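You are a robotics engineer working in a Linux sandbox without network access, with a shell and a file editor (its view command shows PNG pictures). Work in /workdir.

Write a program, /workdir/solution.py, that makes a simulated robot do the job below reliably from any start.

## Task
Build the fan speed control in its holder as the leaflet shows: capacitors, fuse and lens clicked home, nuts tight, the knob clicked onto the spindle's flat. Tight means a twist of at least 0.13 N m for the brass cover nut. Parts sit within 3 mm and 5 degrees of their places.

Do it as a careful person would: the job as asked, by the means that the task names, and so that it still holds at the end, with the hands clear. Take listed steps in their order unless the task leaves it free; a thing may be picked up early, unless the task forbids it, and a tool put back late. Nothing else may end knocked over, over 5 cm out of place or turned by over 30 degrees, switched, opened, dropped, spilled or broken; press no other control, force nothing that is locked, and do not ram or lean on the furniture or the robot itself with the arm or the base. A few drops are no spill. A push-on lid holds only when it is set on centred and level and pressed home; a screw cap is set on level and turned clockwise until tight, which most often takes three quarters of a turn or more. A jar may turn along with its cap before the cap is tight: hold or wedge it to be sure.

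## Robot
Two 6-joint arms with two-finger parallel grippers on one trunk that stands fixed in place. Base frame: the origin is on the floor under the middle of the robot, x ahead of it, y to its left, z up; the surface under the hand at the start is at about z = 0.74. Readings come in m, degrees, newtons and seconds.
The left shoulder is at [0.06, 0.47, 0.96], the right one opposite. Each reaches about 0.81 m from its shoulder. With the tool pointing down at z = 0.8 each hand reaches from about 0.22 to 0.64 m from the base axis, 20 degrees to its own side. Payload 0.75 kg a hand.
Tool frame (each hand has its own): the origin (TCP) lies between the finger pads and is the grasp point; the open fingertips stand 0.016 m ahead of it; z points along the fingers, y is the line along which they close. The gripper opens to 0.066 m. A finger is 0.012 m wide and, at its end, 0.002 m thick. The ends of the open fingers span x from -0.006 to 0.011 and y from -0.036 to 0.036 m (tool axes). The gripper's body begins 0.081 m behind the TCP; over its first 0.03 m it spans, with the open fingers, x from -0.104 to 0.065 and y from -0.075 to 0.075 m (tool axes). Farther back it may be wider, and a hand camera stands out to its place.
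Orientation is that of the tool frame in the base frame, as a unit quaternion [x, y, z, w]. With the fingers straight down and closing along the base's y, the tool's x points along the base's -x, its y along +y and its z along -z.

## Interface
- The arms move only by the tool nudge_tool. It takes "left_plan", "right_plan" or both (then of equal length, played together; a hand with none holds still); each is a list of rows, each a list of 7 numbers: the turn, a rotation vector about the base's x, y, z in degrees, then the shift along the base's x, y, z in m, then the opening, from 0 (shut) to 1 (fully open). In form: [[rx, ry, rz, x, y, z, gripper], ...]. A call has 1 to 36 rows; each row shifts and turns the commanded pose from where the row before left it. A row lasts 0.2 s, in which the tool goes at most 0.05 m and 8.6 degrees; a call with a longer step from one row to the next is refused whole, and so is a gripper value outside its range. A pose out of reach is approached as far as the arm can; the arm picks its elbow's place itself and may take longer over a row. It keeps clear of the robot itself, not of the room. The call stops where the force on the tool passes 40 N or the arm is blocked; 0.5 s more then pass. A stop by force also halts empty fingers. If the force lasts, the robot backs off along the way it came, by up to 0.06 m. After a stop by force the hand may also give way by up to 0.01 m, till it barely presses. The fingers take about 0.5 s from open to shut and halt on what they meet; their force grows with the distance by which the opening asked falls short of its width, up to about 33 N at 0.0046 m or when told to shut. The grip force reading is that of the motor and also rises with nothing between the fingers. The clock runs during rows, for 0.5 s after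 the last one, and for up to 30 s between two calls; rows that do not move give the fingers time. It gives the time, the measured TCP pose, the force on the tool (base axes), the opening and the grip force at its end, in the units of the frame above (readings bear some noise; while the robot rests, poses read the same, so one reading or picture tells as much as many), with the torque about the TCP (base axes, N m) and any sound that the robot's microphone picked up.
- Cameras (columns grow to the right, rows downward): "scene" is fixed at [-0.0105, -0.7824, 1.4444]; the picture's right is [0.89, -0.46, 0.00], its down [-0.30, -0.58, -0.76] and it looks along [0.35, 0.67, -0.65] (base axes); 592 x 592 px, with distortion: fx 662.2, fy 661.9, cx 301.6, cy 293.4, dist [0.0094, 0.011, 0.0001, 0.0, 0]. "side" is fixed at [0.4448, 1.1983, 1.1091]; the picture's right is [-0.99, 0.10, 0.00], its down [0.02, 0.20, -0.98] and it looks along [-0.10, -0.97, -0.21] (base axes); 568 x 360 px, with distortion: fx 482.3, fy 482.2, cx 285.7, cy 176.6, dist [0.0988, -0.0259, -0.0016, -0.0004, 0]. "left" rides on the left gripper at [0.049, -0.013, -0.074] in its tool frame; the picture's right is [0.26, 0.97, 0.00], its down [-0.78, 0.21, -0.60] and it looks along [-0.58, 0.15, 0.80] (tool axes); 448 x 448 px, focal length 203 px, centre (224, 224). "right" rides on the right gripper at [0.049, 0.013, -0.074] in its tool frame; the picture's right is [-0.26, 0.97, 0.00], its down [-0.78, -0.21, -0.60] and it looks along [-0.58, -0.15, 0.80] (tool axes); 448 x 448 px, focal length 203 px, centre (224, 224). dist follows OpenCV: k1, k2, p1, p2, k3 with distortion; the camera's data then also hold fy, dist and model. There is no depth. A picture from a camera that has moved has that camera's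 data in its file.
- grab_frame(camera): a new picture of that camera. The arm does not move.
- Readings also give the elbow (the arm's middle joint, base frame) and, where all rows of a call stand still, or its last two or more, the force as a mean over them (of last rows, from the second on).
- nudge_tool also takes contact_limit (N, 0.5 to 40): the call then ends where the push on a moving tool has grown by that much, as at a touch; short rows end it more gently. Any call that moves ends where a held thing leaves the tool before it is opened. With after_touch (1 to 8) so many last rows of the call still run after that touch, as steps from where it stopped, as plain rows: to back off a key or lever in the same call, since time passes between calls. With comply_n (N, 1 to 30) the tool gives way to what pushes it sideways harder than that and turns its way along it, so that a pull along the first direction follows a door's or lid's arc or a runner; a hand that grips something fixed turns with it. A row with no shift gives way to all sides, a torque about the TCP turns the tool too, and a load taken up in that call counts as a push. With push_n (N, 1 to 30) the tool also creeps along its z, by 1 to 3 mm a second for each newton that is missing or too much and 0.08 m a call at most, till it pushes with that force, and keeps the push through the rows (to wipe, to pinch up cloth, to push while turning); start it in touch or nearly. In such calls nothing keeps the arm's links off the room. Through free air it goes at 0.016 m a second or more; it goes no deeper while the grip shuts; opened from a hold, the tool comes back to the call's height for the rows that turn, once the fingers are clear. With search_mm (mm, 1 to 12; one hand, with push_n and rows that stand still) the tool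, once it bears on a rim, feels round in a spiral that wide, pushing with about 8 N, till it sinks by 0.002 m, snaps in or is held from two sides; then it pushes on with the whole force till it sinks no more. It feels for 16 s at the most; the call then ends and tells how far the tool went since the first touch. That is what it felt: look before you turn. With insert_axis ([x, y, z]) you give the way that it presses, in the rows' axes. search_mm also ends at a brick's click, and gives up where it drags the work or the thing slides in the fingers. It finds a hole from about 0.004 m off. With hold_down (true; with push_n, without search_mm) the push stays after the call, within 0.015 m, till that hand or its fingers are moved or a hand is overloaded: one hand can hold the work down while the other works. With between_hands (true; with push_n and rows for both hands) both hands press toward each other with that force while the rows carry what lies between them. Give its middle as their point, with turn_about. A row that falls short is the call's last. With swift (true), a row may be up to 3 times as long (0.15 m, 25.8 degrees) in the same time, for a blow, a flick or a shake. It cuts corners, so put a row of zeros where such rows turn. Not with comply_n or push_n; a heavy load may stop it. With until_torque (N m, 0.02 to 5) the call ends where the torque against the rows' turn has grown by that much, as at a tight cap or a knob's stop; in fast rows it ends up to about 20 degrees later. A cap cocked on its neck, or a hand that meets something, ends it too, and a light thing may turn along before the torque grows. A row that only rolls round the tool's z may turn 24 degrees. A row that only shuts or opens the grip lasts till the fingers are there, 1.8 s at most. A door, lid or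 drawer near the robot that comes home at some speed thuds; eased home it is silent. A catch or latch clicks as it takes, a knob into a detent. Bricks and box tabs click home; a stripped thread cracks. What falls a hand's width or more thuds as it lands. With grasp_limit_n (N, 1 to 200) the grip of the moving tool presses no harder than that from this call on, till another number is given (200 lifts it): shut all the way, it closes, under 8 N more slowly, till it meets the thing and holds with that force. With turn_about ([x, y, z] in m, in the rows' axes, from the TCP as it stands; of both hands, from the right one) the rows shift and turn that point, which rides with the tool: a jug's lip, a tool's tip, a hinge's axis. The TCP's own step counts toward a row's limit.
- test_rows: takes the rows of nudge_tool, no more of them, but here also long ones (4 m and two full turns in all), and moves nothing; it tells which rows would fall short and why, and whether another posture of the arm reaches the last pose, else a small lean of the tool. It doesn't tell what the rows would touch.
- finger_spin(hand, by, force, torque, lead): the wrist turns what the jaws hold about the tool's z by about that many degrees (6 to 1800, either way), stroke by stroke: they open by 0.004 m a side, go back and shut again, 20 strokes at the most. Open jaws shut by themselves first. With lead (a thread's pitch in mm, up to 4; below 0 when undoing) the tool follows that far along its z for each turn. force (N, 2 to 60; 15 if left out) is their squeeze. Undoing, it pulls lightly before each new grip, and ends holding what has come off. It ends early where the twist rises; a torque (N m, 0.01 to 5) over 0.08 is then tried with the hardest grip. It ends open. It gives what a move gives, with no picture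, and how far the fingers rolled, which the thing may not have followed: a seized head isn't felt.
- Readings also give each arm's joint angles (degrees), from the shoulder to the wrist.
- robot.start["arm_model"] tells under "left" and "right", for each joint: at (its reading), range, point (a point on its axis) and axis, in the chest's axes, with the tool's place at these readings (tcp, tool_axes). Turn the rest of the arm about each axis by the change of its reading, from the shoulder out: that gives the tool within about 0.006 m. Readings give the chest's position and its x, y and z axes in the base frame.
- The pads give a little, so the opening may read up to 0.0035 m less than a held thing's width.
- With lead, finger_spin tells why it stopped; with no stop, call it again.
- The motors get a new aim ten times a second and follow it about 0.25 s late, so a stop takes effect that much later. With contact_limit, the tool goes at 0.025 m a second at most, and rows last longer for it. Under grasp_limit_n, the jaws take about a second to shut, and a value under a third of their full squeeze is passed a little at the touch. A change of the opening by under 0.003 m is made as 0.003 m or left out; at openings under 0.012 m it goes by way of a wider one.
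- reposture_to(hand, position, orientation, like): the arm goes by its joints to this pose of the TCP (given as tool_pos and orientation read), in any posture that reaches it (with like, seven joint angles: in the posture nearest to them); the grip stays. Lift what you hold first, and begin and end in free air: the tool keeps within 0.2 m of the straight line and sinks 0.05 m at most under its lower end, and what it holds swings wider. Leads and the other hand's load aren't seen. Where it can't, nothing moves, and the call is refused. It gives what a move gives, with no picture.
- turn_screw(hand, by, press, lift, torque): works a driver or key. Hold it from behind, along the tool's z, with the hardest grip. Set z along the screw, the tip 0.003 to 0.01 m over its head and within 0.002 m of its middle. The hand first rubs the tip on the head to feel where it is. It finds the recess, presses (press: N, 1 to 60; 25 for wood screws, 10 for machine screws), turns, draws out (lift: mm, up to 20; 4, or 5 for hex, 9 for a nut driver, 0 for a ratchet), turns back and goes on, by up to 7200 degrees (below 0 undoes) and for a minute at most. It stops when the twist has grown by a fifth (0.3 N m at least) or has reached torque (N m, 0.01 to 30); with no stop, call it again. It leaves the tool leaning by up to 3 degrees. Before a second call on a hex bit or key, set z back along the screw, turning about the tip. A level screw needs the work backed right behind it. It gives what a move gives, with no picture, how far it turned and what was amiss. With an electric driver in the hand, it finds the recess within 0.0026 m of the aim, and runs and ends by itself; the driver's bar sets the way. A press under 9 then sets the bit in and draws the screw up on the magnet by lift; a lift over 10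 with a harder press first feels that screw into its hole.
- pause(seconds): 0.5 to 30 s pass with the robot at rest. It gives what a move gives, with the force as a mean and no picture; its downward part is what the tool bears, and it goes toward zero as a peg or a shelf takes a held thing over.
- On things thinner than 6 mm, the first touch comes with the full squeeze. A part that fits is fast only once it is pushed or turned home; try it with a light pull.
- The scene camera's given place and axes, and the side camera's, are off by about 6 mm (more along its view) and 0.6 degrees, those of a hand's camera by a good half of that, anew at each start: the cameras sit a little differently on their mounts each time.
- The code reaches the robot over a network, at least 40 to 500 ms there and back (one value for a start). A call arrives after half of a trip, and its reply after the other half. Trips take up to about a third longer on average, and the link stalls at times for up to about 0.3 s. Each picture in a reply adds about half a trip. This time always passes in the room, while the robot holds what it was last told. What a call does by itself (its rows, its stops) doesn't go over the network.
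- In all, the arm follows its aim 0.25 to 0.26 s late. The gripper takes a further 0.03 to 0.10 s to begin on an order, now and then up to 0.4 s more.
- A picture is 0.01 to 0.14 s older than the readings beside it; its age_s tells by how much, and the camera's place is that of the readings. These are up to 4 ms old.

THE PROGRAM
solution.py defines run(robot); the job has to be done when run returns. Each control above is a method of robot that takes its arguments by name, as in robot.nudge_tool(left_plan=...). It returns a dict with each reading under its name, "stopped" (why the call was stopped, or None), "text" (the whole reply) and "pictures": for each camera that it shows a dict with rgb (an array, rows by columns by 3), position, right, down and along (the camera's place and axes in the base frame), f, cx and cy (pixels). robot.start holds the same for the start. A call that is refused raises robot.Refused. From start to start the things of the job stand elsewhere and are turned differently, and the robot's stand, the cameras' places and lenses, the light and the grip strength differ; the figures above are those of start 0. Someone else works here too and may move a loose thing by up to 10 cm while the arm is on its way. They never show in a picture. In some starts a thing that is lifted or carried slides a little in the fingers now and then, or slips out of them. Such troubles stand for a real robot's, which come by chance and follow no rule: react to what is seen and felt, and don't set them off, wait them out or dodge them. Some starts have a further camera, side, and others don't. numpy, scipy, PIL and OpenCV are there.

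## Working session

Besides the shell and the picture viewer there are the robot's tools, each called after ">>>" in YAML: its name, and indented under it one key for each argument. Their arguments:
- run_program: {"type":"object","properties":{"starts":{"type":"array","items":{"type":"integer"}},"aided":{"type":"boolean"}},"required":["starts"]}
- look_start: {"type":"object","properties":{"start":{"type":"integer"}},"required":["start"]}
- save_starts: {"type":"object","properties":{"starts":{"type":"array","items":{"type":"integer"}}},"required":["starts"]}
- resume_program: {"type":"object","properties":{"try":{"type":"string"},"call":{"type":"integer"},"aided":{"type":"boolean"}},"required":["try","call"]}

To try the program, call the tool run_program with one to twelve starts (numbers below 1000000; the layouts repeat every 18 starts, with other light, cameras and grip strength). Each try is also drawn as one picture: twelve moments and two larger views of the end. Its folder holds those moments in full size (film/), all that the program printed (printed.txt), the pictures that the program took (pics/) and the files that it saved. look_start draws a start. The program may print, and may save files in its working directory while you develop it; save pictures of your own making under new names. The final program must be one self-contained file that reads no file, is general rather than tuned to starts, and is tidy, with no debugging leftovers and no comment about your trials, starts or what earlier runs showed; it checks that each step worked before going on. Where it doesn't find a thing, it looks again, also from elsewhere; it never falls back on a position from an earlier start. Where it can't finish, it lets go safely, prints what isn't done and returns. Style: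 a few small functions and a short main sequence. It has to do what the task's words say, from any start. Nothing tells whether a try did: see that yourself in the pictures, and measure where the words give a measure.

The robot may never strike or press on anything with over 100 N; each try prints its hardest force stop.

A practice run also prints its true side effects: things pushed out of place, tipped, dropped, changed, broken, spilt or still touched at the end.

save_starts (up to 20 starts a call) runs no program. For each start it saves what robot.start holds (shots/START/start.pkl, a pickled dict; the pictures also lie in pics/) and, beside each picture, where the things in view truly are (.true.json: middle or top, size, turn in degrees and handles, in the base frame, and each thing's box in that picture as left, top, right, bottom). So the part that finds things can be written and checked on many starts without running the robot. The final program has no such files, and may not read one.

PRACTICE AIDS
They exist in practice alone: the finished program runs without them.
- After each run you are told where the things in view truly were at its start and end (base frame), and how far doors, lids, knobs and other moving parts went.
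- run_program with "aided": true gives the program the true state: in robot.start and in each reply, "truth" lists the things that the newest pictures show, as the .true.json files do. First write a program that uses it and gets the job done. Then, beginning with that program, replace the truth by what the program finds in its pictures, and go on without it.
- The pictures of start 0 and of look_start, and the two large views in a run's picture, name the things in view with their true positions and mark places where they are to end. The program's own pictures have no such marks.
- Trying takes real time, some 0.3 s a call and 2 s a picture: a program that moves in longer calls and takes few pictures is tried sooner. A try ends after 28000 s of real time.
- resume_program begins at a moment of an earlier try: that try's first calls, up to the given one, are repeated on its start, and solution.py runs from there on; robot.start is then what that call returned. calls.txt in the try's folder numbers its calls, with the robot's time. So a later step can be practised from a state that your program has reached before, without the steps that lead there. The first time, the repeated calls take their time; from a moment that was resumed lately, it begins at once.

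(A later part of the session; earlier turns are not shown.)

```bash
cd /workdir && cat src/setup.py src/plan.py
```

```text
# ---------------------------------------------------------------- getting to know the hands and the table

CHART_STEP = 3 * MM
CHART = np.stack(np.meshgrid(np.arange(.12, .9, CHART_STEP), np.arange(-.75, .75, CHART_STEP), indexing='ij'), -1)


def chart(views, paints, height):
    """Maps from above of how much the plane at this height looks like each paint, and of where it was seen."""
    points = np.dstack([CHART, np.full(CHART.shape[:2], height)])
    total = 0
    for view in views:
        pixels = view.project(points)
        layers = np.dstack([sample(view.likeness(paint), pixels) for paint in paints] + [np.ones(pixels.shape[:2])])
        weight = (.3 / np.linalg.norm(points - view.camera[:3, 3], axis=2)) ** 3 * view.inside(pixels)
        total = total + layers * (sample(view.unexplained(paints[0]), pixels) * weight)[..., None]
    return np.float32(total / np.maximum(total[..., -1:], .4))


def spot(views, shape, paints, height, yaws, where=1):
    """The level pose at which the shape's top view best matches the charts, and the share of it that does."""
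    maps = chart(views, paints, height) * np.atleast_3d(where)
    half = int(np.linalg.norm((shape.high - shape.low)[:2]) / 2 / CHART_STEP) + 6
    grid = np.dstack([*np.mgrid[-half:half + 1, -half:half + 1] * CHART_STEP, np.full((2 * half + 1,) * 2, -50.)])
    middle = shift(shape.middle * [1, 1, 0])
    top = cast([(shape, inverse(middle))], 50 * Z, unit(grid.reshape(-1, 3)))[1].reshape(grid.shape[:2])
    masks = np.float32([top == paint for paint in paints])
    stamps = np.dstack([mask - (cv2.dilate(mask, np.ones((9, 9))) - mask) * .7 for mask in masks])
    maps = np.pad(np.float32(maps[..., :-1] - .15 * maps[..., -1:]), ((half, half), (half, half), (0, 0)))
    best = (-np.inf,)
    for yaw in yaws:
        turned = cv2.warpAffine(stamps, cv2.getRotationMatrix2D((half, half), float(yaw), 1), top.shape)
        scores = cv2.matchTemplate(maps, turned, cv2.TM_CCORR)
        best = max(best, (scores.max(), yaw, np.unravel_index(scores.argmax(), scores.shape)))
    return shift(np.r_[CHART[best[2]], height]) @ turn(Z, best[1]) @ inverse(middle), best[0] / masks.sum()


def find_mount(arm, views):
    """Fit the camera's place on the hand to the fingers' edges in (view, opening) pairs."""
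    tool, eye = arm.tool, (arm.tool @ arm.mount)[:3, :3]
    blades = []
    for view, width in views:
        view.camera, view.hiders = tool @ arm.mount, []
        blades.append(Shape([Solid(finger.solids[0].corners / MM + side * width / 2 / MM * Y, FINGER)
                             for finger, side in zip(FINGERS, (-1, 1))]))
    fits = [refine([view for view, _ in views], blades, shift(depth * MM * eye[:, 2]) @ tool, spread(8, .25),
                   (16, 11, 7, 4, 3, 2, 1.5), tool) for depth in (-8, 0, 8)]
    best = max(fits, key=lambda fit: fit.share)
    arm.mount = inverse(best.pose) @ tool @ arm.mount
    return best.share


def sight_base(room, arm, base_spread, yaws):
    """Look at the base and, if it shows well, improve the arm's calibration with it."""
    view = arm.look()
    guess, match = spot([view], FIXTURE, (BROWN, BOARD, WOOD), BASE_Z, yaws)
    T, information, share, _ = refine([view], FIXTURE, guess, spread(15, 4), (12, 9, 6, 4, 3, 2, 1.5, 1.5))
    report('sight', arm.side, match, share, view=view, T=T)
    if match < .2 or share < .4:
        return False
    trust = np.linalg.inv(np.linalg.inv(information + spread(15, 4)) + np.linalg.inv(spread(.4, .15)))
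    arm.sightings.append((arm.q, inverse(view.camera) @ T, trust))
    base = arm.recalibrate(room.pose_of('base') if 'base' in room.things else guess, base_spread)
    room.things['base'] = (FIXTURE, base)
    return True


def lookouts(arm, target, distance, headings, tilts, flips, row=-.45):
    """Tool poses from which the camera has the target at this distance, in the free part of its picture."""
    heading, tilt, flip = np.array(list(product(headings, tilts, flips)), float).T
    return hand_pose(target, heading, tilt, flip) @ shift(-apply(arm.mount, distance * unit(np.array([0, row, 1]))))


def first_look(room, arm):
    """Find the base and the camera's place on the hand, from well above the table."""
    for x, y, tilt in ((.3, .02, 15), (.38, .02, 25), (.28, .15, 5), (.33, -.1, 20), (.4, .2, 20)):
        room.travel(arm, arm.joints(hand_pose([x, y * arm.sign, 1.], 0, tilt)))
        if not arm.sightings:
            views = []
            for width in (.03, FULL_WIDTH):
                arm.grip(width)
                views.append((arm.look(), arm.width))
            share = find_mount(arm, views)
            for view, _ in views: report('mount', arm.side, share, step_between(MOUNT0[arm.side], arm.mount) * 1e3, view=view, mount=MOUNT0[arm.side])
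        if sight_base(room, arm, .05 if arm is room.arms[0] else 0, range(-180, 180, 6)):
            return
    raise Setback('the base is not to be seen')


def calibrate(room, arm):
    """Look at the base from postures that differ as much as they can."""
    base = room.pose_of('base')
    yaw = np.degrees(np.arctan2(base[1, 0], base[0, 0]))
    poses = np.concatenate([lookouts(arm, base[:3, 3], distance, range(-90, 91, 15), (10, 25, 40, 55), (0, 180), -.55)
                            for distance in (.2, .25)])
    q = arm.joints(poses)
    q = q[(strain(q) < .6) & (poses[:, 2, 3] > .85)]
    q = q[room.clearance(arm, q, FULL_WIDTH) > 18 * MM]
    tour = [arm.q]
    for _ in range(8):
        gaps = np.linalg.norm((q[:, None] - tour) * [2, 1, 1, 1, 1.5, .4], axis=2).min(1)
        tour.append(q[gaps.argmax()])
    for goal in sorted(tour[1:], key=lambda q: abs(q[5] - arm.q[5])):
        room.travel(arm, goal)
        sight_base(room, arm, .05 if arm is room.arms[0] else 0, yaw + np.arange(-8, 9, 4))


def look_at(room, arm, target, distance, unlike=(), row=-.45):
    """A picture of the target from as straight above as the arm can, or from a new side; None if out of reach."""
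    poses = lookouts(arm, target, distance, range(-180, 180, 15), range(0, 56, 9), (0, 180), row)
    q = arm.joints(poses)
    sights = unit(target - (poses @ arm.mount)[:, :3, 3])
    cost = strain(q) + 2 * (1 + sights[:, 2]) + np.abs(q - arm.q).max(1) / 250
    for view in unlike:
        cost += 3 * np.exp(-(np.linalg.norm(sights - unit(target - view.camera[:3, 3]), axis=1) / .45) ** 2)
    for k in np.argsort(cost)[:60]:
        if np.isfinite(cost[k]) and room.clearance(arm, q[k], arm.opening, arm.load)[0] > 10 * MM:
            room.take_turn(arm)
            if room.route(arm, q[k]) is not None:
                room.travel(arm, q[k])
                return arm.look()
    return None


def survey(room, arm):
    """Pictures of the arm's half of the table."""
    views = []
    for k, across in enumerate((.02, .17, .32, .47)):
        for ahead in (-.11, .05)[::(-1) ** k]:
            view = look_at(room, arm, room.pose_of('base')[:3, 3] + [ahead, across * arm.sign, 0], .22)
            views += [view] if view else []
    return views


def get_to_know(room):
    """Calibrate both arms on the base, and find the furniture and the parts."""
    views = []
    with room.careful():
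        for arm in room.arms:
            room.take_turn(arm)
            first_look(room, arm)
            room.things['leaflet'] = (ANY_LEAFLET, room.pose_of('base') @ shift([.08, 0, TABLE_Z - BASE_Z]))
            calibrate(room, arm)
            report('calibration', arm.side, len(arm.sightings), arm.calibration * np.r_[[1] * 6, [1e3] * 6, [57] * 3], cal=arm.calibration, mount=arm.mount, base=room.pose_of('base'))
            views += survey(room, arm)
    del room.things['leaflet']
    map_furniture(room, views)
    for part in sorted(PARTS, key=lambda part: -np.prod(np.sort(np.ptp(part.shape.solids[0].corners, axis=0))[1:])):
        find_among(room, views, part)
    for view in views: report('survey', view=view)
    return True


# ---------------------------------------------------------------- choosing grasps, and stops on the table between them

HAND_HULL = np.r_[FINGERS[0].corners, FINGERS[1].corners, HAND_BODY.corners]
BACK_OFF, COST_PER_CARRY = 45 * MM, 1.5
# Turns of a plug, with their costs, that bring the wrist of a slanting hand nearer to its shoulder.
SKEWS = [(np.eye(4), 0)] + [(turn(unit(np.array(axis)), angle), (angle / 2) ** 1.6) for angle in (2, 4)
                            for axis in ((1, 0, 1), (-1, 0, -1), (0, -1, 1), (0, -1, -1))]
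Carry = namedtuple('Carry', 'arm grasp width opening pick target last')


def lift_for(part):
    return max(35 * MM, part.entry + 12 * MM)


def stops_for(room, part, now, rests):
    """Poses on the table with room round them: near where the part is now, and near the base on both sides."""
    spots = np.dstack([CHART, np.full(CHART.shape[:2], TABLE_Z)])
    gaps = np.min([shape.distance(apply(inverse(T), spots + 6 * MM * Z)).clip(None, .03)
                   for name, (shape, T) in room.things.items() if name not in (part.name, 'table')], 0).astype(np.float32)
    wishes = [apply(now, part.shape.middle)]
    wishes += [apply(room.pose_of('base'), np.array([-.115, y, 0])) for y in (0, -.05, .05, -.12, .12, -.22, .22)]
    distances = np.linalg.norm(CHART - np.array(wishes)[:, None, None, :2], axis=-1) + 9 * (room.inland < 35 * MM)
    stops, half = [], int(np.linalg.norm(part.shape.high - part.shape.middle) / CHART_STEP) + 1
    for rest in rests:
        for yaw in range(0, 1 if part.round and abs(rest[2, 2]) > .99 else 360, 15):
            T, footprint = part.resting(turn(Z, yaw) @ rest, 0 * Z), np.zeros((2 * half + 1,) * 2, np.uint8)
            corners = np.int32(apply(T, part.shape.corners)[:, 1::-1] / CHART_STEP + half + .5)
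            free = cv2.erode(gaps, cv2.fillConvexPoly(footprint, cv2.convexHull(corners), 1))
            costs = (distances - free + 9 * (free < 7 * MM)).reshape(len(wishes), -1)
            stops += [shift(spots.reshape(-1, 3)[k]) @ T for k in set(costs.argmin(1)[costs.min(1) < 1])]
    return stops


def reach_costs(arm, part, stands, last=False):
    """Rough cost of each twin and grasp for the part at each of the poses, seeing only the table and the joints.
    At the last pose the camera should look steeply down, and the shoulder needs some way left to press with."""
    grasps, widths, _, fitting = part.grasps
    twins = stands[:, None] @ part.twins
    ups = np.einsum('sti,gij->stgj', twins[..., 2, :], grasps).astype(np.float32)
    costs = np.full(ups.shape[:-1], np.inf, np.float32)
    index = np.nonzero((ups[..., 2] < -.45) & (np.abs(ups[..., 1]) < .6))
    up = ups[index]
    lowest = (up[:, :3] @ np.float32(HAND_HULL.T)).min(1) + up[:, 3] - np.abs(up[:, 1]) * widths[index[2]] / 2
    index = tuple(k[lowest > TABLE_Z + .5 * MM] for k in index)
    tools = twins[index[:2]] @ grasps[index[2]]
    q, slant = arm.joints(tools), 1 + tools[:, 2, :3] @ arm.mount[:3, 2]
    costs[index] = strain(q) + 2 * np.abs(tools[:, 2, 1]) + (slant + part.clicks * (q[:, 1] - 64).clip(0) / 2 if last else .3 * slant)
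    return np.where(fitting | (not last), costs, np.inf)


def room_cost(room, arm, part, tool, width, last=False):
    """Cost of the lack of room for coming to this tool pose and rising from it, and the opening to come with."""
    rise, spares = (part.entry + 12 * MM, [(5, 0)]) if last else (lift_for(part), [(7, .4), (13, .1), (20, 0)])
    q = arm.joints(np.array([tool @ shift(-share * BACK_OFF * Z) for share in (0, .2, .5, 1)]
                            + [shift(share * rise * Z) @ tool for share in (.3, .6, 1)]))
    if not np.isfinite(strain(q)).all() or np.abs(q - q[0]).max() > 45:
        return np.inf, width
    options = [(np.inf, width)]
    for spare, cost in spares:
        opening = min(width + spare * MM, FULL_WIDTH)
        for count in (1, len(q)):
            gap = room.clearance(arm, q[:count], opening, ignore=[part.name], far=8 * MM).min()
            if gap < .3 * MM:
                return min(options)
        options.append((cost + 1.5 * np.exp(-gap / (1.5 * MM)), opening))
    return min(options)


def cheapest_chain(costs, grasp_costs, count):
    """The cheapest carries, as (arm, grasp, from, to), from the first pose to one beyond the count; and their cost."""
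    value, choices = np.where(np.arange(costs.shape[1]) < count, np.inf, 0).astype(np.float32), []
    for _ in range(4):
        onward = costs + value[:, None]
        total = costs + (onward.min(1) + grasp_costs + COST_PER_CARRY)[:, None]
        choices.append((onward, total))
        value = np.minimum(value, total.min((0, 2)))
        if np.isfinite(value[0]) and len(choices) > 1:
            break
    chain, here = [], 0
    while np.isfinite(value[0]) and here < count:
        onward, total = choices.pop()
        arm, grasp = np.unravel_index(total[:, here].argmin(), total[:, here].shape)
        chain.append((arm, grasp, here, onward[arm, :, grasp].argmin()))
        here = chain[-1][3]
    return chain, value[0]


def grasp_costs_for(room, part):
    """What speaks against each grasp itself; those like one that has failed cost more."""
    grasps, _, costs, _ = part.grasps
    for failed in room.failed_grasps[part.name]:
        costs = costs + 1.2 * np.exp(-(turn_apart(part.twins, inverse(failed), inverse(grasps)) / 30) ** 2)
    return costs


def plan_carries(room, part, stands, goal):
    """The first carry of the cheapest chain over these poses to the goal that has room everywhere, and the chain's
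    cost. A plug straightens itself in its sockets, so it may come a little askew for the sake of reach."""
    (grasps, widths, _, _), grasp_costs = part.grasps, grasp_costs_for(room, part)
    skews, skew_costs = (np.array(column) for column in zip(*(SKEWS if part in PLUGS else SKEWS[:1])))
    goals, count = shift(goal[:3, 3]) @ skews @ pose(goal[:3, :3]), len(stands)
    costs = np.array([np.r_[reach_costs(arm, part, stands), reach_costs(arm, part, goals, True)] for arm in room.arms])
    costs[:, count:] += skew_costs[:, None, None]
    stands = np.r_[stands, goals]
    useful = np.flatnonzero((np.isfinite(costs).any(2).sum(1) > 1).any(0))
    costs, checked = costs[..., useful], {}
    least = costs.min(2)
    while len(useful):
        chain, total = cheapest_chain(least, np.float32(grasp_costs[useful]), count)
        if not chain:
            break
        ends = [(a, s, costs[a, s, :, g].argmin(), g) for a, g, *pair in chain for s in pair]
        if all(end in checked for end in ends):
            (a, g, _, target), (tool, opening) = chain[0], checked[ends[0]]
            return Carry(room.arms[a], grasps[useful[g]], widths[useful[g]], opening, tool,
                         stands[target] @ part.twins[ends[1][2]], target >= count), total
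        for a, s, t, g in [end for end in (ends[0], *ends[::-1]) if end not in checked][:1]:
            tool = stands[s] @ part.twins[t] @ grasps[useful[g]]
            cost, opening = room_cost(room, room.arms[a], part, tool, widths[useful[g]], s >= count)
            checked[a, s, t, g] = tool, opening
            costs[a, s, t, g] += cost
            least[a, s, g] = costs[a, s, :, g].min()
    return None, np.inf


def next_carry(room, part, goal):
    """Take the part straight to its goal if that is easy, else by way of the table; None if neither will do."""
    now = room.pose_of(part.name)
    carry, cost = plan_carries(room, part, now[None], goal)
    if cost < 2 * COST_PER_CARRY + 1.5:
        return carry
    stops = [stop for stop in stops_for(room, part, now, part.stops)
             if np.linalg.norm(stop[:3, 3] - now[:3, 3]) > .02 or turn_apart(part.twins, now, stop) > 10]
    return plan_carries(room, part, np.array([now, *stops]), goal)[0]


def any_carry(room, part):
    """Any way to lift the part, or None. The fingers may come askew, as they turn the part when they shut."""
    now, yaws = room.pose_of(part.name), np.array([0, 12, -12, 24, -24])
    middle, (grasps, widths) = shift(apply(now, part.shape.middle)), part.grasps[:2]
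    stands = middle @ turn(Z, yaws) @ inverse(middle) @ now
    costs = np.array([reach_costs(arm, part, stands) for arm in room.arms])
    costs += grasp_costs_for(room, part) + np.abs(yaws)[:, None, None] / 10
    for a, s, t, g in np.argwhere(np.isfinite(costs))[np.argsort(costs[np.isfinite(costs)])]:
        tool = stands[s] @ part.twins[t] @ grasps[g]
        cost, opening = room_cost(room, room.arms[a], part, tool, widths[g] + abs(yaws[s]) / 6 * MM)
        if np.isfinite(cost):
            return Carry(room.arms[a], grasps[g], widths[g], opening, tool, None, False)
    return None


def free_stop(room, arm, part):
    """A pose on the table, or just over it, at which the arm can let go of the part as it holds it."""
    now = arm.tool @ arm.load[1]
    options = []
    for rests, extra in ((part.stops + part.rests[1:], 0), ([pose(now[:3, :3])], 3)):
        targets = (np.array(stops_for(room, part, now, rests))[:, None] @ part.twins).reshape(-1, 4, 4)
        tools = targets @ inverse(arm.load[1])
        lowest = (tools[:, 2, :3] @ HAND_HULL.T).min(1) + tools[:, 2, 3] - np.abs(tools[:, 2, 1]) * (arm.width / 2 + 4 * MM)
        drops = (TABLE_Z + MM - lowest).clip(0)
        costs = extra + strain(arm.joints(tools)) + 400 * drops + np.linalg.norm(step_between(arm.tool, tools), axis=1) / 3
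        options += [(cost, shift(drop * Z) @ target) for cost, drop, target in zip(costs, drops, targets) if cost < 12]
    for _, target in sorted(options, key=lambda option: option[0]):
        tool = target @ inverse(arm.load[1])
        if (np.isfinite(room_cost(room, arm, part, tool, arm.width)[0])
                and room.route(arm, arm.joints(shift(25 * MM * Z) @ tool)) is not None):
            return target
    raise Setback(f'there is no room to set the {part.name} down')
```

```bash
cd /workdir && cat src/find.py
```

```text
# ---------------------------------------------------------------- finding the parts

RANDOM = np.random.default_rng(0)


def map_furniture(room, views):
    """Find the table's outline, the leaflet and the parts board."""
    base = room.pose_of('base')
    green = cv2.morphologyEx(np.uint8(chart(views, [TABLE], TABLE_Z)[..., 0] > .4), cv2.MORPH_OPEN, np.ones((4, 4)))
    outline = cv2.approxPolyDP(cv2.convexHull(cv2.findNonZero(green)), 1, True)[:, 0]
    top = cv2.fillConvexPoly(0 * green, cv2.convexHull(outline), 1)
    room.inland = cv2.distanceTransform(np.pad(top, 1), cv2.DIST_L2, 5)[1:-1, 1:-1] * CHART_STEP
    yaw = np.degrees(np.arctan2(base[1, 0], base[0, 0]))
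    behind = np.abs((CHART - base[:2, 3]) @ base[:2, 0] - .13) < .09
    guess, _ = spot(room.prepare(views, 'leaflet', 'wall'), LEAFLET_FOOT, (BACKDROP, TABLE), TABLE_Z, yaw + np.arange(-8, 9), behind)
    leaflet = refine(views, LEAFLET, guess, spread((6, 8, .3), (.1, .1, 1)), (9, 6, 4, 2)).pose
    table = Shape([Solid([(*CHART[i, j] / MM, z) for j, i in outline for z in (-30, -4)], TABLE, 999)])
    room.things.update(leaflet=(LEAFLET, leaflet), wall=(WALL, leaflet), table=(table, shift(TABLE_Z * Z)))
    guess, match = spot(room.prepare(views), TRAY, (WOOD,), TRAY_Z, range(-90, 90, 3), top)
    fits = [refine(views, TRAY, guess @ turn(Z, half), spread((5, 5, 1), (.2, .2, 2)), (7, 4, 2, 1.5)) for half in (0, 180)]
    if match > .25:
        room.things['tray'] = (TRAY, max(fits, key=lambda fit: fit.share).pose)


def colour_evidence(views, part):
    """For each view and paint of the part, a picture that is above 0 for that paint and below 0 against it."""
    evidence = []
    for view in views:
        strange, maps = view.strangeness(), {}
        for paint in set(part.shape.patches[2]) - {BARE}:
            like = np.maximum(view.likeness(paint), .5 * strange) - .35
            maps[paint] = np.where(view.unexplained(paint) > 0, like, np.minimum(like, .5 * strange) - .1).astype(np.float32)
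        evidence.append(maps)
    return evidence


def colour_match(views, evidence, part, poses):
    """For each pose, how much of the part's surface shows its paints, beside a part of its mean size that all does."""
    points, normals, paints = part.shape.patches
    placed, gain = apply(poses, points), 0
    weights = np.where((paints == STEEL) & (part.paint != STEEL), .4, 1)
    for view, maps in zip(views, evidence):
        eye = unit(apply(inverse(poses), view.camera[:3, 3][None])[:, 0] - part.shape.middle)
        areas, pixels = np.maximum(eye @ normals.T, 0) * weights, view.project(placed)
        areas *= view.inside(pixels)
        for paint, picture in maps.items():
            gain = gain + (areas[:, paints == paint] * sample(picture, pixels[:, paints == paint])).sum(1)
    return gain / (len(views) * .65 * (np.linalg.norm(normals, axis=1) @ weights) / 4)


def rough_poses(views, evidence, part, poses, count, level):
    """Move the poses about, level or freely, till they match the colours; gives the best few and their matches."""
    poses, middle = poses @ shift(part.shape.middle), shift(-part.shape.middle)
    size = np.linalg.norm(part.shape.high - part.shape.middle)
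    scale = np.r_[[3 * MM + size / 10] * 2, np.array([3 * MM, .15, .15]) * (not level), .15]
    for shrink in np.geomspace(1, .15, 10):
        steps = RANDOM.normal(size=(len(poses), 8 + 200 // len(poses), 6)) * scale * shrink
        steps[:, 0] = 0
        turns = Rotation.from_rotvec(steps[..., 3:].reshape(-1, 3)).as_matrix().reshape(steps.shape[:2] + (3, 3))
        trials = pose(turns @ poses[:, None, :3, :3], poses[:, None, :3, 3] + steps[..., :3])
        lowest = (trials[..., 2, :3] @ (part.shape.corners - part.shape.middle).T).min(-1) + trials[..., 2, 3]
        trials[..., 2, 3] += np.maximum(TABLE_Z - MM - lowest, 0)
        scores = colour_match(views, evidence, part, trials.reshape(-1, 4, 4) @ middle).reshape(trials.shape[:2])
        poses, scores = trials[np.arange(len(poses)), scores.argmax(1)], scores.max(1)
        keep = distinct(part, poses, scores)[:max(count, int(len(poses) * .7))]
        poses, scores = poses[keep], scores[keep]
    return poses[:count] @ middle, scores[:count]


def resting_poses(room, part, rest, place):
    """The part at rest, turned all ways, with its first solid above the place and on whatever is there."""
    below = [thing for name, thing in room.things.items() if name in ('tray', 'base', 'contact disc', 'cover') and name != part.name]
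    eye = np.r_[place[:2], 1]
    depths = cast(below, eye, unit(np.array([(x, y, -.25) for x, y in product((-4 * MM, 0, 4 * MM), repeat=2)])))[0]
    T = part.resting(rest, np.r_[0, 0, max(1 - np.median(depths), TABLE_Z)])
    return shift(eye - Z) @ turn(Z, np.arange(0, 360, 20)) @ shift(-apply(T, part.shape.middles[0]) * [1, 1, 0]) @ T


def distinct(part, poses, scores):
    """Indices of the poses, best first, without those that are turned nearly like a better one."""
    keep = []
    for k in np.argsort(-scores):
        if not keep or turn_apart(part.look_alikes, poses[k], poses[keep]).min() > 18:
            keep.append(k)
    return keep


def turn_apart(twins, T, others):
    """Degrees between a pose and others, at the twin that is nearest."""
    traces = np.einsum('tij,...ij->...t', (T @ twins)[:, :3, :3], others[..., :3, :3])
    return np.degrees(np.arccos(np.clip((traces.max(-1) - 1) / 2, -1, 1)))


def views_of(views, point, count):
    """The views that show the point best."""
    def merit(view):
        pixel = view.project(point)
        seen = view.inside(pixel, 15) and view.expected[int(pixel[1]) // 4, int(pixel[0]) // 4] not in (FINGER, BACKDROP)
        return seen / np.linalg.norm(point - view.camera[:3, 3])
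    return [view for view in sorted(views, key=merit, reverse=True)[:count] if merit(view)]


def candidates(room, views, part):
    """Where the views show something like the part: (match, pose), best first."""
    room.prepare(views, part.name)
    size = np.sqrt(np.prod(np.sort(part.shape.high - part.shape.low)[1:])) / CHART_STEP / 3
    peaks = []
    for height in (TABLE_Z, TRAY_Z, BASE_Z):
        top = min(apply(part.resting(part.rests[0], height * Z), part.shape.solids[0].corners)[:, 2].max(), height + .04)
        like = chart(views, [part.paint], .7 * top + .3 * height)[..., 0] * (room.inland > 0)
        score = cv2.GaussianBlur(like, (0, 0), size) - .7 * cv2.GaussianBlur(like, (0, 0), 2.5 * size)
        peaks += [(score[i, j], *CHART[i, j], height) for i, j in np.argwhere((score == cv2.dilate(score, np.ones((7, 7)))) & (score > .02))]
    found, places = [], []
    for score, *place in sorted(peaks, reverse=True):
        near = views_of(views, np.array(place), 4)
        if near and len(found) < 4 and score > .35 * max(peaks)[0] and all(np.linalg.norm(np.subtract(place, other)[:2]) > .018 for other in places):
            starts = np.concatenate([resting_poses(room, part, rest, place) for rest in part.rests[:2]])
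            poses, scores = rough_poses(near, colour_evidence(near, part), part, starts, 1, True)
            found.append((scores[0], poses[0]))
            places.append(place)
    return sorted(found, key=lambda find: -find[0])


def line_evidence(views, part, T):
    """How well the part's thin lines (pins, pointer) stand out where this pose shows them; below 0 if they don't."""
    total = 0.
    for view, (start, end) in product(views, part.lines):
        points, eye = apply(T, np.linspace(start, end, 6)), view.camera[:3, 3]
        pixels, distance = view.project(points), np.linalg.norm(points - eye, axis=1)
        scale = view.focal / distance.mean()
        across = unit(pixels[-1] - pixels[0]) @ [[0, 1], [-1, 0]] * scale * MM
        seen = view.inside(pixels) & (cast(view.hiders + [(part.shape, T)], eye, view.rays(pixels))[0] > distance - 2.5 * MM)
        profile = np.sqrt(sample(view.rgb, pixels[:, None] + np.arange(-3, 3.1, .5)[:, None] * across))
        if seen.sum() > 2:
            profile = profile[seen].mean(0)
            ridge = np.minimum(*[np.linalg.norm(profile[4:9] - flank, axis=1) for flank in (profile[:5], profile[8:])]).max()
            total += (min(ridge, 3) - .8) * np.linalg.norm(pixels[-1] - pixels[0]) / np.linalg.norm(end - start) / 1500
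    return total


def off_place(room, part, T):
    """How far this pose of the part is from its place: to the side and upward in m, and turned in degrees."""
    home = room.pose_of('base') @ part.place
    way = apply(T, part.shape.middle) - apply(home, part.shape.middle)
    tilt = np.degrees(np.arccos(np.clip((part.twins[:, 2, 2] * T[2, 2]).max(), -1, 1)))
    return np.linalg.norm(way[:2]), way[2], tilt if part.round else turn_apart(part.twins, T, home)


def unrest(room, part, T):
    """A penalty for a pose that floats, sinks into something, leans on nothing or is an unusual one to rest in."""
    if off_place(room, part, T)[0] < 4 * MM:
        return 0
    points = apply(T, part.shape.skin_points)
    gaps = [points[:, 2].min() - TABLE_Z] + [shape.distance(apply(inverse(U), points)).min()
                                             for name, (shape, U) in room.things.items() if name not in (part.name, 'table')]
    first, second = np.sort(gaps)[:2] / MM
    lean = min(np.linalg.norm((part.twins[:, :3, :3] @ T[2, :3]) - rest[2, :3], axis=1).min() for rest in part.rests)
    unusual = min(abs(T[2, 2] - part.rests[0][2, 2]), 1.5)
    return min(.03 * max(abs(first) - 1, 0), .2) + min(lean, .1) * (.3 + (second > 3)) + .05 * unusual


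def fit_part(room, views, part, guess):
    """The pose near the guess that best matches edges and colours in the views, and how well it does."""
    evidence, place = colour_evidence(room.prepare(views, part.name), part), apply(guess, part.shape.middles[0])
    level, free, reaches = spread((4, 4, .5), (.5, .5, 12)), spread(4, 12), (7, 5, 3, 2, 1.5)
    fits, middle = [], shift(part.shape.middles[0])
    if off_place(room, part, guess)[0] < 4 * MM:
        fits.append(refine(views, part.shape, guess, free, reaches))
    for rest in part.rests:
        poses = rough_poses(views, evidence, part, resting_poses(room, part, rest, place), 2, True)[0]
        fits += [refine(views, part.shape, T, level, reaches) for T in poses]
    leans = pose(Rotation.from_rotvec(RANDOM.normal(size=(54, 3)) * [.5, .5, 0]).as_matrix(), place + 3 * MM * Z) @ shift(-place)
    starts = leans @ np.tile(resting_poses(room, part, part.rests[0], place), (3, 1, 1))
    fits += [refine(views, part.shape, T, free, reaches) for T in rough_poses(views, evidence, part, starts, 5, False)[0]]
    if part.pointed:
        pointed = [max(fit.pose @ turn(Z, np.arange(0, 360, 8)), key=lambda T: line_evidence(views, part, T)) for fit in fits]
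        fits = [refine(views, part.shape, T, free if k else level, reaches[1:]) for k, T in enumerate(pointed)]
    length = np.median([fit.length for fit in fits]) + 2
    match = lambda fit: colour_match(views, evidence, part, fit.pose[None])[0]
    merit = lambda fit: ((fit.share - .3) * fit.length / length + .3 * match(fit) - unrest(room, part, fit.pose)
                         + .03 * line_evidence(views, part, fit.pose))
    best = max(fits, key=merit)
    if len(part.twins) > 1:
        others = [best.pose @ middle @ turn(axis, 180) @ inverse(middle) for axis in (X, Y)]
    elif part.pointed:
        others = []
    else:
        others = best.pose @ middle @ turn(Z, np.arange(20, 360, 20)) @ inverse(middle)
        others = others[np.argsort(-colour_match(views, evidence, part, others))[:6]]
    prior = free if unrest(room, part, best.pose) > .02 else level
    best = max([best] + [refine(views, part.shape, T, prior, reaches[1:]) for T in others], key=merit)
    return best.pose, best.share, match(best)


def find_among(room, views, part):
    """Place the part where the views show it best; False if they don't show it."""
    found = candidates(room, views, part)
    fits = [fit_part(room, views_of(views, apply(T, part.shape.middle), 4) or views, part, T)
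            for match, T in found if match > max(found[0][0] - .2, 0)]
    fits = [fit for fit in fits if fit[1] > .33 and fit[2] > .1]
    if fits:
        room.things[part.name] = (part.shape, max(fits, key=lambda fit: fit[1] + .5 * fit[2])[0])
    report('find', part.name, [(round(float(f[1]), 2), round(float(f[2]), 2)) for f in fits])
    return bool(fits)


def nearest_arm(room, point):
    return min(room.arms, key=lambda arm: np.linalg.norm(point - arm.shoulder))


def inspect(room, part, least_share=.33):
    """Look at the part from close by and from three sides; False if it isn't where it was."""
    guess, views = room.pose_of(part.name), []
    middle, size = apply(guess, part.shape.middle), np.linalg.norm(part.shape.high - part.shape.middle)
    for extra in (.02, 0, 0):
        arm = nearest_arm(room, middle)
        arm.opening = FULL_WIDTH
        view = look_at(room, arm, middle, .115 + size * .8 + extra, views, -.3)
        views += [view] if view else []
    if not views:
        return False
    T, share, match = fit_part(room, views, part, guess)
    if np.linalg.norm(apply(T, part.shape.middle) - middle) > 8 * MM:
        T, share, match = max([(T, share, match), fit_part(room, views, part, T)], key=lambda fit: fit[1])
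    report('inspect', part.name, len(views), share, match, views=views, part=part, T=T)
    if share < least_share or match < .2 and off_place(room, part, T)[0] > 4 * MM:
        return False
    sunk = TABLE_Z - apply(T, part.shape.corners)[:, 2].min()
    room.things[part.name] = (part.shape, shift(max(sunk, 0) * Z) @ T)
    return True


def locate(room, part):
    """Make sure where the part is: look where it was, then round about, then all over the table."""
    if part.name in room.things:
        if inspect(room, part, .42):
            return
        middle = apply(room.things.pop(part.name)[1], part.shape.middle) * [1, 1, 0] + TRAY_Z * Z
        with room.careful():
            views = [look_at(room, nearest_arm(room, middle + step), middle + step, .22)
                     for step in .06 * np.array([-X, Y, X, -Y])]
        if find_among(room, [view for view in views if view], part) and inspect(room, part):
            return
    room.things.pop(part.name, None)
    with room.careful():
        views = survey(room, room.arms[0]) + survey(room, room.arms[1])
    if not (find_among(room, views, part) and inspect(room, part)):
        room.things.pop(part.name, None)
        raise Setback(f'the {part.name} is not to be seen')
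```

```bash
cd /workdir && cat src/work.py
```

```text
# ---------------------------------------------------------------- picking up and putting down

def see_load(room, arm, part, fresh=False):
    """Check how the part sits in the fingers; what is known of that is only given up for a much better match."""
    view, = room.prepare([arm.look()], part.name)
    tool = arm.tool
    held, pinch = tool @ arm.load[1], apply(tool, FINGERTIP)
    across = unit(np.cross(tool[:3, 1], pinch - view.camera[:3, 3]))
    frame = pose(np.c_[across, tool[:3, 1], np.cross(across, tool[:3, 1])])

    def fit(lean, freedom, reaches):
        T = shift(pinch) @ turn(tool[:3, 1], lean) @ shift(-pinch) @ held
        lever = np.block([[np.eye(3), -cross_matrix(pinch - T[:3, 3])], [np.zeros((3, 3)), np.eye(3)]])
        return refine([view], part.shape, T, lever.T @ spread(*freedom, frame) @ lever, reaches)

    kept = fit(0, (.01, .01), (1.5,))
    shifted = fit(0, ((2, .3, .01), (.5, .01, .5)), (12, 8, 5, 3, 2, 1.5))
    turned = max((fit(lean, ((1, .3, .02), (.5, 8, .5)), (9, 6, 4, 2, 1.5)) for lean in (0, 14, -14, 30, -30)),
                 key=lambda fit: fit.share)
    best = shifted if shifted.share > kept.share + (0 if fresh else .1) else kept
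    best = turned if turned.share > max(kept.share, shifted.share) + .2 else best
    report('load', part.name, [f is best for f in (kept, shifted, turned)].index(True), np.array([f.share for f in (kept, shifted, turned)]), mmdeg(step_between(arm.load[1], inverse(tool) @ best.pose)), views=[view], part=part, T=best.pose, held=held)
    if best.share < .2:
        raise Setback(f'the {part.name} does not show in the fingers as it should')
    arm.load = (part.shape, inverse(tool) @ best.pose)
    if turn_apart(np.eye(4)[None], held, best.pose) > 7:
        raise Setback(f'the {part.name} has turned in the fingers')
    return view


def approach(room, part, carry):
    """Bring the open hand before the part; gives the tool pose to grip it at, as now seen."""
    arm, before = carry.arm, room.pose_of(part.name)
    room.take_turn(arm)
    arm.opening = max(carry.opening, .045)
    room.travel(arm, arm.joints(carry.pick @ shift(-BACK_OFF * Z)))
    views = room.prepare([arm.look()], part.name)
    fit = refine(views, part.shape, before, spread((1.5, 1.5, .3), (.1, .1, 2)), (7, 5, 3, 2, 1.5))
    report('approach', part.name, fit.share, mmdeg(step_between(before, fit.pose)), views=views, part=part, T=fit.pose)
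    if fit.share < .3:
        raise Setback(f'the {part.name} is not where it was')
    return fit.pose @ inverse(before) @ carry.pick


def pick(room, part, carry, tool):
    arm, arm.opening = carry.arm, carry.opening
    Stroke(arm, tool, FINGERTIP).reach(tool, (1.1, 1.1, 1.6))
    arm.grip(0)
    report('gripped', arm.width * 1e3, carry.width * 1e3)
    if not -3 * MM - carry.width / 20 < arm.width - carry.width < 2 * MM:
        arm.grip(carry.opening)
        raise Setback(f'the fingers missed the {part.name}')
    off = step_between(shift(FINGERTIP), inverse(arm.tool) @ tool @ shift(FINGERTIP)) * [1, 0, 1, 0, 1, 0]
    arm.load, arm.heard = (part.shape, nudged(shift(FINGERTIP), off) @ inverse(carry.grasp @ shift(FINGERTIP))), ''
    del room.things[part.name]
    arm.glide(shift(lift_for(part) * Z) @ arm.tool, .2)
    see_load(room, arm, part, fresh=True)


def let_go(room, arm, part):
    room.things[part.name] = (part.shape, arm.tool @ arm.load[1])
    arm.load = None
    arm.grip(arm.width + 6.5 * MM)
    arm.glide(arm.tool @ shift(-BACK_OFF * Z), .25)


def put(room, arm, part, target):
    """Set the part down on the table."""
    room.travel(arm, arm.joints(shift(25 * MM * Z) @ target @ inverse(arm.load[1])))
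    tool = shift(3 * MM * Z) @ target @ inverse(arm.load[1])
    stroke = Stroke(arm, tool, apply(arm.load[1], part.shape.middle))
    stroke.reach(tool, 2, 2)
    stroke.go(3.5 * MM)
    report('put', mmdeg(step_between(target, arm.tool @ arm.load[1])))
    let_go(room, arm, part)


def free_hand(room, arm):
    """After a setback: rise from whatever is near, and set down what the hand still holds."""
    part = next((part for part in PARTS if arm.load and part.shape is arm.load[0]), None)
    if part and arm.width < 2.5 * MM:
        room.things[part.name] = (part.shape, part.resting(part.rests[0], np.r_[apply(arm.tool, FINGERTIP)[:2], TABLE_Z]))
        part = arm.load = None
    if not part and arm.opening == 0:
        arm.grip(arm.width + 10 * MM)
    if room.clearance(arm, arm.q, arm.width, arm.load)[0] < 8 * MM:
        try:
            arm.glide(shift(lift_for(part or PARTS[0]) * Z) @ arm.tool, .2)
        except Setback:
            if part:
                let_go(room, arm, part)
            raise
    if part:
        put(room, arm, part, free_stop(room, arm, part))


def loose_beside(room, part, within):
    """The other loose parts that come this near the part, nearest first."""
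    points = apply(room.pose_of(part.name), part.shape.skin_points)
    gaps = {other: other.shape.distance(apply(inverse(room.pose_of(other.name)), points)).min() for other in PARTS
            if other is not part and other.name in room.things.keys() - room.fitted}
    return sorted((other for other in gaps if gaps[other] < within), key=gaps.get)


def lying_on(room, part):
    return [other for other in loose_beside(room, part, 5 * MM) if np.isfinite(
        cast([room.things[part.name]], apply(room.pose_of(other.name), other.shape.middle), -Z[None])[0][0])]


def make_room(room, part):
    """Move what lies on the part to a free spot; else the part itself, else what lies beside it."""
    for other in lying_on(room, part) or [part, *loose_beside(room, part, 25 * MM)]:
        if other is not part:
            locate(room, other)
        carry = any_carry(room, other)
        if carry:
            report('aside', other.name, carry.arm.side, carry.width * 1e3, describe(carry.pick))
            tool = approach(room, other, carry)
            with room.trying(other, carry.grasp):
                pick(room, other, carry, tool)
            return put(room, carry.arm, other, free_stop(room, carry.arm, other))
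    raise Setback(f'no hand gets at the {part.name}')


# ---------------------------------------------------------------- fitting

HOVER = 2.5 * MM


def see_assembly(room, view):
    """The base's pose as this picture has it, judged by the cover once that is on."""
    name, shape = ('cover', room.things['cover'][0]) if 'cover' in room.fitted else ('base', BASE)
    others = [thing for key, thing in room.things.items() if key != name]
    loads = [(arm.load[0], arm.tool @ arm.load[1]) for arm in room.arms if arm.load]
    view.expect(others + loads + [(HOLDER, room.pose_of('base'))])
    fit = refine([view], shape, room.pose_of(name), spread((1.2, 1.2, .2), (.05, .05, .4)), (6, 4, 3, 2, 1.5))
    report('assembly', fit.share, mmdeg(step_between(room.pose_of(name), fit.pose)), views=[view], shape=name, T=fit.pose)
    return fit.pose if fit.share > .3 else room.pose_of(name)


def hover(room, arm, part, place):
    """Bring the part just over its place. Gives the stroke that does so, and the place as now seen."""
    above = lambda home: shift((part.entry + HOVER) * Z) @ home @ inverse(arm.load[1])
    room.travel(arm, arm.joints(shift(2 * Stroke.LENGTH * Z) @ above(room.pose_of('base') @ place)))
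    home = see_assembly(room, see_load(room, arm, part)) @ place
    stroke = Stroke(arm, above(home), arm.load[1][:3, 3])
    stroke.reach(above(home), (.7, .7, 1.2), 3)
    missed = stroke.miss(above(home))
    home = see_assembly(room, see_load(room, arm, part)) @ place
    stroke.correct(stroke.miss(above(home)) - missed)
    return stroke, home


def feelers(part, radii):
    """Steps aside from the place, and turns, at which to feel for it: first none, then a spiral of these radii."""
    radii = np.r_[0, 0, 0, radii]
    count = np.arange(len(radii))
    return np.c_[radii[:, None] * MM * turn(Z, 137.5 * count)[:, :3, 0], np.zeros((len(radii), 2)),
                 np.radians(part.wiggle) * (count % 3 - 1) * radii]


def push_in(part, stroke, height, rim, aimed):
    """Follow the part down while it gives way, then press it. True if it is home."""
    arm, bottom = stroke.arm, part.entry + HOVER
    while stroke.depth < bottom and height() < rim + HOVER - stroke.depth + 1.5 * MM and not arm.clicked:
        stroke.press(min(stroke.depth + max(2.5 * MM, part.entry / 6), bottom), 2.5)
        report('lowered', stroke.depth * 1e3, height() * 1e3, arm.force)
    for force in (8, 15, 19, 23, 27) if part.clicks else (5,):
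        entered = height() < rim - 2 * MM
        if arm.clicked or not (entered or aimed and force <= 15):
            break
        stroke.press(stroke.depth, force)
        report('press', force, height() * 1e3, arm.force)
    low = height() < part.slack + rim - part.entry
    if low or entered or aimed:
        stroke.press(stroke.depth, 0)
    return arm.clicked if part.clicks else low


def feel_home(arm, part, stroke, home, steps):
    """Try the steps with light strokes, and push the part home where it enters. True if it is in."""
    height = lambda: (arm.tool @ arm.load[1])[2, 3] - home[2, 3]
    landings, sunk = [part.entry], 0
    for step, following in zip(steps, np.roll(steps, -1, 0)):
        stroke.go(HOVER + 2.5 * MM, 2.5)
        miss = stroke.miss(nudged(home, step) @ inverse(arm.load[1])) * [1, 1, 0, 0, 0, 1]
        report('peck', step[:2] * 1e3, mmdeg(step_between(home, arm.tool @ arm.load[1])), arm.force)
        landings.append(height())
        rim = max(part.entry, np.percentile(landings, 70, method='lower'))
        if push_in(part, stroke, height, rim, np.linalg.norm(miss[:2]) < 1.3 * MM):
            return True
        sunk += height() < rim - part.entry / 2
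        if sunk == 3:
            return not part.clicks
        stroke.correct(.5 * miss + following - step)
    return False


def seat(room, arm, part, place):
    """Feel for the part's place; failing that, rise, look afresh and feel more widely."""
    for radii in np.linspace(.7, 1.9, 7), np.linspace(1.2, 3, 10):
        if feel_home(arm, part, *hover(room, arm, part, place), feelers(part, radii)):
            return
        arm.glide(shift(lift_for(part) * Z) @ arm.tool, .2)
    raise Setback(f'the {part.name} does not go home')


def in_place(room, part):
    aside, above, turned = off_place(room, part, room.pose_of(part.name))
    report('off', part.name, aside * 1e3, above * 1e3, turned)
    if part.name in room.screwed:
        return aside < 10 * MM
    return aside < 2.5 * MM and above < max(part.slack, 3.5 * MM) and turned < 4.5


def see_placed(room, arm, part):
    """Measure the part against the assembly, from two sides."""
    home, views = room.pose_of('base') @ part.place, [arm.look()]
    arm.opening = FULL_WIDTH
    views += filter(None, [look_at(room, arm, apply(home, part.shape.middle), .125 + part.shape.radii.max() * .8, views, -.3)])
    for view in views:
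        view.camera = room.pose_of('base') @ inverse(see_assembly(room, view)) @ view.camera
    room.prepare(views, part.name)
    guesses = [shift(share * part.entry * Z) @ home for share in (0, .4, 1)]
    guesses += list(home @ turn(Z, [-40, -20, 20, 40])) if part.name == 'spindle' else []
    fits = [refine(views, part.shape, guess, spread(2, (3, 3, 6)), (7, 5, 3, 2, 1.5)) for guess in guesses]
    best = max(fits, key=lambda fit: (fit.share - .3) * fit.length)
    report('placed', part.name, np.array([f.share for f in fits]), mmdeg(step_between(home, best.pose)), truth_of(part, home), views=views, part=part, T=best.pose)
    if best.share < .33:
        raise Setback(f'the {part.name} does not show in its place')
    room.things[part.name] = (part.shape, best.pose)


# ---------------------------------------------------------------- turning the nuts

NUT_OPENING = 28 * MM
TIGHT = .11  # N m over the running twist; the pads slip at about twice as much


def sweep_for(room, part):
    """The arm, and its tool poses in a row, that turn the nut clockwise as far as may be in one go.
    A nearly straight elbow is hard to steer, so that way counts for less."""
    headings, best = np.arange(360, -360, -5), (0,)
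    centre = apply(room.pose_of(part.name), 18 * MM * Z)
    for arm, tilt, flip, (elbow, worth) in product(room.arms, range(0, 56, 5), (0, 180), ((35, 1), (28, .55))):
        tools = hand_pose(centre, headings, tilt, flip) @ shift(4 * MM * Z - FINGERTIP)
        q = arm.joints(tools)
        good = (strain(q) < 1.6) & (q[:, 2] > elbow) & np.r_[True, np.abs(np.diff(q, axis=0)).max(1) < 12]
        if good.any():
            good[good] = room.clearance(arm, q[good], NUT_OPENING, ignore=[part.name], far=5 * MM) > 3 * MM
        for run in np.split(np.arange(len(q)), np.flatnonzero(~good)):
            run = run[1:][max(0, len(run) - 31) // 2:][:30]
            if len(run) > 4:
                best = max(best, ((len(run) - 2) * worth * (1 - tilt / 200), arm, tools[run]), key=lambda option: option[0])
    if len(best) == 1:
        raise Setback(f'no hand can turn the {part.name}')
    return best[1:]


def see_nut(room, arm, part):
    """Where the nut's foot is now."""
    views = room.prepare([arm.look()], part.name)
    fit = refine(views, part.shape, room.pose_of(part.name), spread(1, .1), (4, 3, 2, 1.5))
    report('nut', fit.share, off_place(room, part, fit.pose)[1] * 1e3, truth_of(part, fit.pose), views=views, part=part, T=fit.pose)
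    if fit.share < .3:
        raise Setback(f'the {part.name} does not show on its stud')
    room.things[part.name] = (part.shape, shift(fit.pose[:3, 3]))
    return fit.pose[:3, 3]


def turn_hand(arm, foot, angles, limits):
    """Turn the hand about the nut in short pulls, till the twist passes the pull's limit. Gives the twists."""
    start, twists = arm.tool, []
    gripping = arm.opening == 0
    for pull, limit in zip(angles, limits):
        path = shift(foot - 3 * MM * gripping * Z) @ turn(Z, pull) @ shift(-foot) @ start
        arm.follow(arm.joints(path), .9, free=not gripping)
        twists.append(arm.twist(limit - TIGHT / 2))
        if twists[-1] > limit:
            break
    report('turned', arm.width * 1e3, np.array(twists), np.array(limits), apply(inverse(start), foot + 18 * MM * Z) * 1e3,
           apply(inverse(arm.tool), foot + 18 * MM * Z) * 1e3, (arm.tool - start)[2, 3] * 1e3)
    return twists


def tighten(room, part):
    """Run the nut down stroke by stroke, till three strokes in a row end with the hardest grip slipping on it."""
    foot = room.pose_of(part.name)[:3, 3]
    room.things[part.name] = (part.shape, shift(foot))
    arm, tools = sweep_for(room, part)
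    report('sweep', arm.side, len(tools) * 5, describe(tools[0]), describe(tools[-1]), arm.joints(tools)[:, 2].min())
    room.take_turn(arm)
    arm.opening = NUT_OPENING
    room.travel(arm, arm.joints(tools[0] @ shift(-BACK_OFF * Z)))
    tools, foot = shift(-foot) @ tools, see_nut(room, arm, part)
    room.screwed.add(part.name)
    angles = np.array_split(-5. * np.arange(1, len(tools)), (len(tools) + 5) // 7)
    running, firm, lag = [], 0, np.zeros(3)
    for _ in range(10 * 72 // len(tools) + 4):
        miss = apply(shift(foot) @ tools[0], FINGERTIP) - apply(arm.tool, FINGERTIP)
        if np.linalg.norm(miss) > 4 * MM:
            Stroke(arm, shift(foot) @ tools[0], FINGERTIP).reach(shift(foot) @ tools[0], (1.5, 1.5, 2))
        if running:
            lag += .5 * miss.clip(-4 * MM, 4 * MM)
            arm.grip(0)
        down = running and off_place(room, part, shift(foot))[1] < 2.5 * MM
        limits = np.median(running, 0) + TIGHT if down else np.full(len(angles), np.inf)
        twists = turn_hand(arm, foot, angles, limits)
        running += [] if down else [twists]
        firm = firm + 1 if (twists > limits[:len(twists)]).any() else 0
        arm.grip(NUT_OPENING)
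        if firm == 3:
            return arm.glide(arm.tool @ shift(-BACK_OFF * Z), .25)
        arm.follow(arm.joints(shift(foot + lag) @ tools[sum(map(len, angles[:len(twists)]))::-1]))
        foot = see_nut(room, arm, part)
    raise Setback(f'the {part.name} does not come tight')
```

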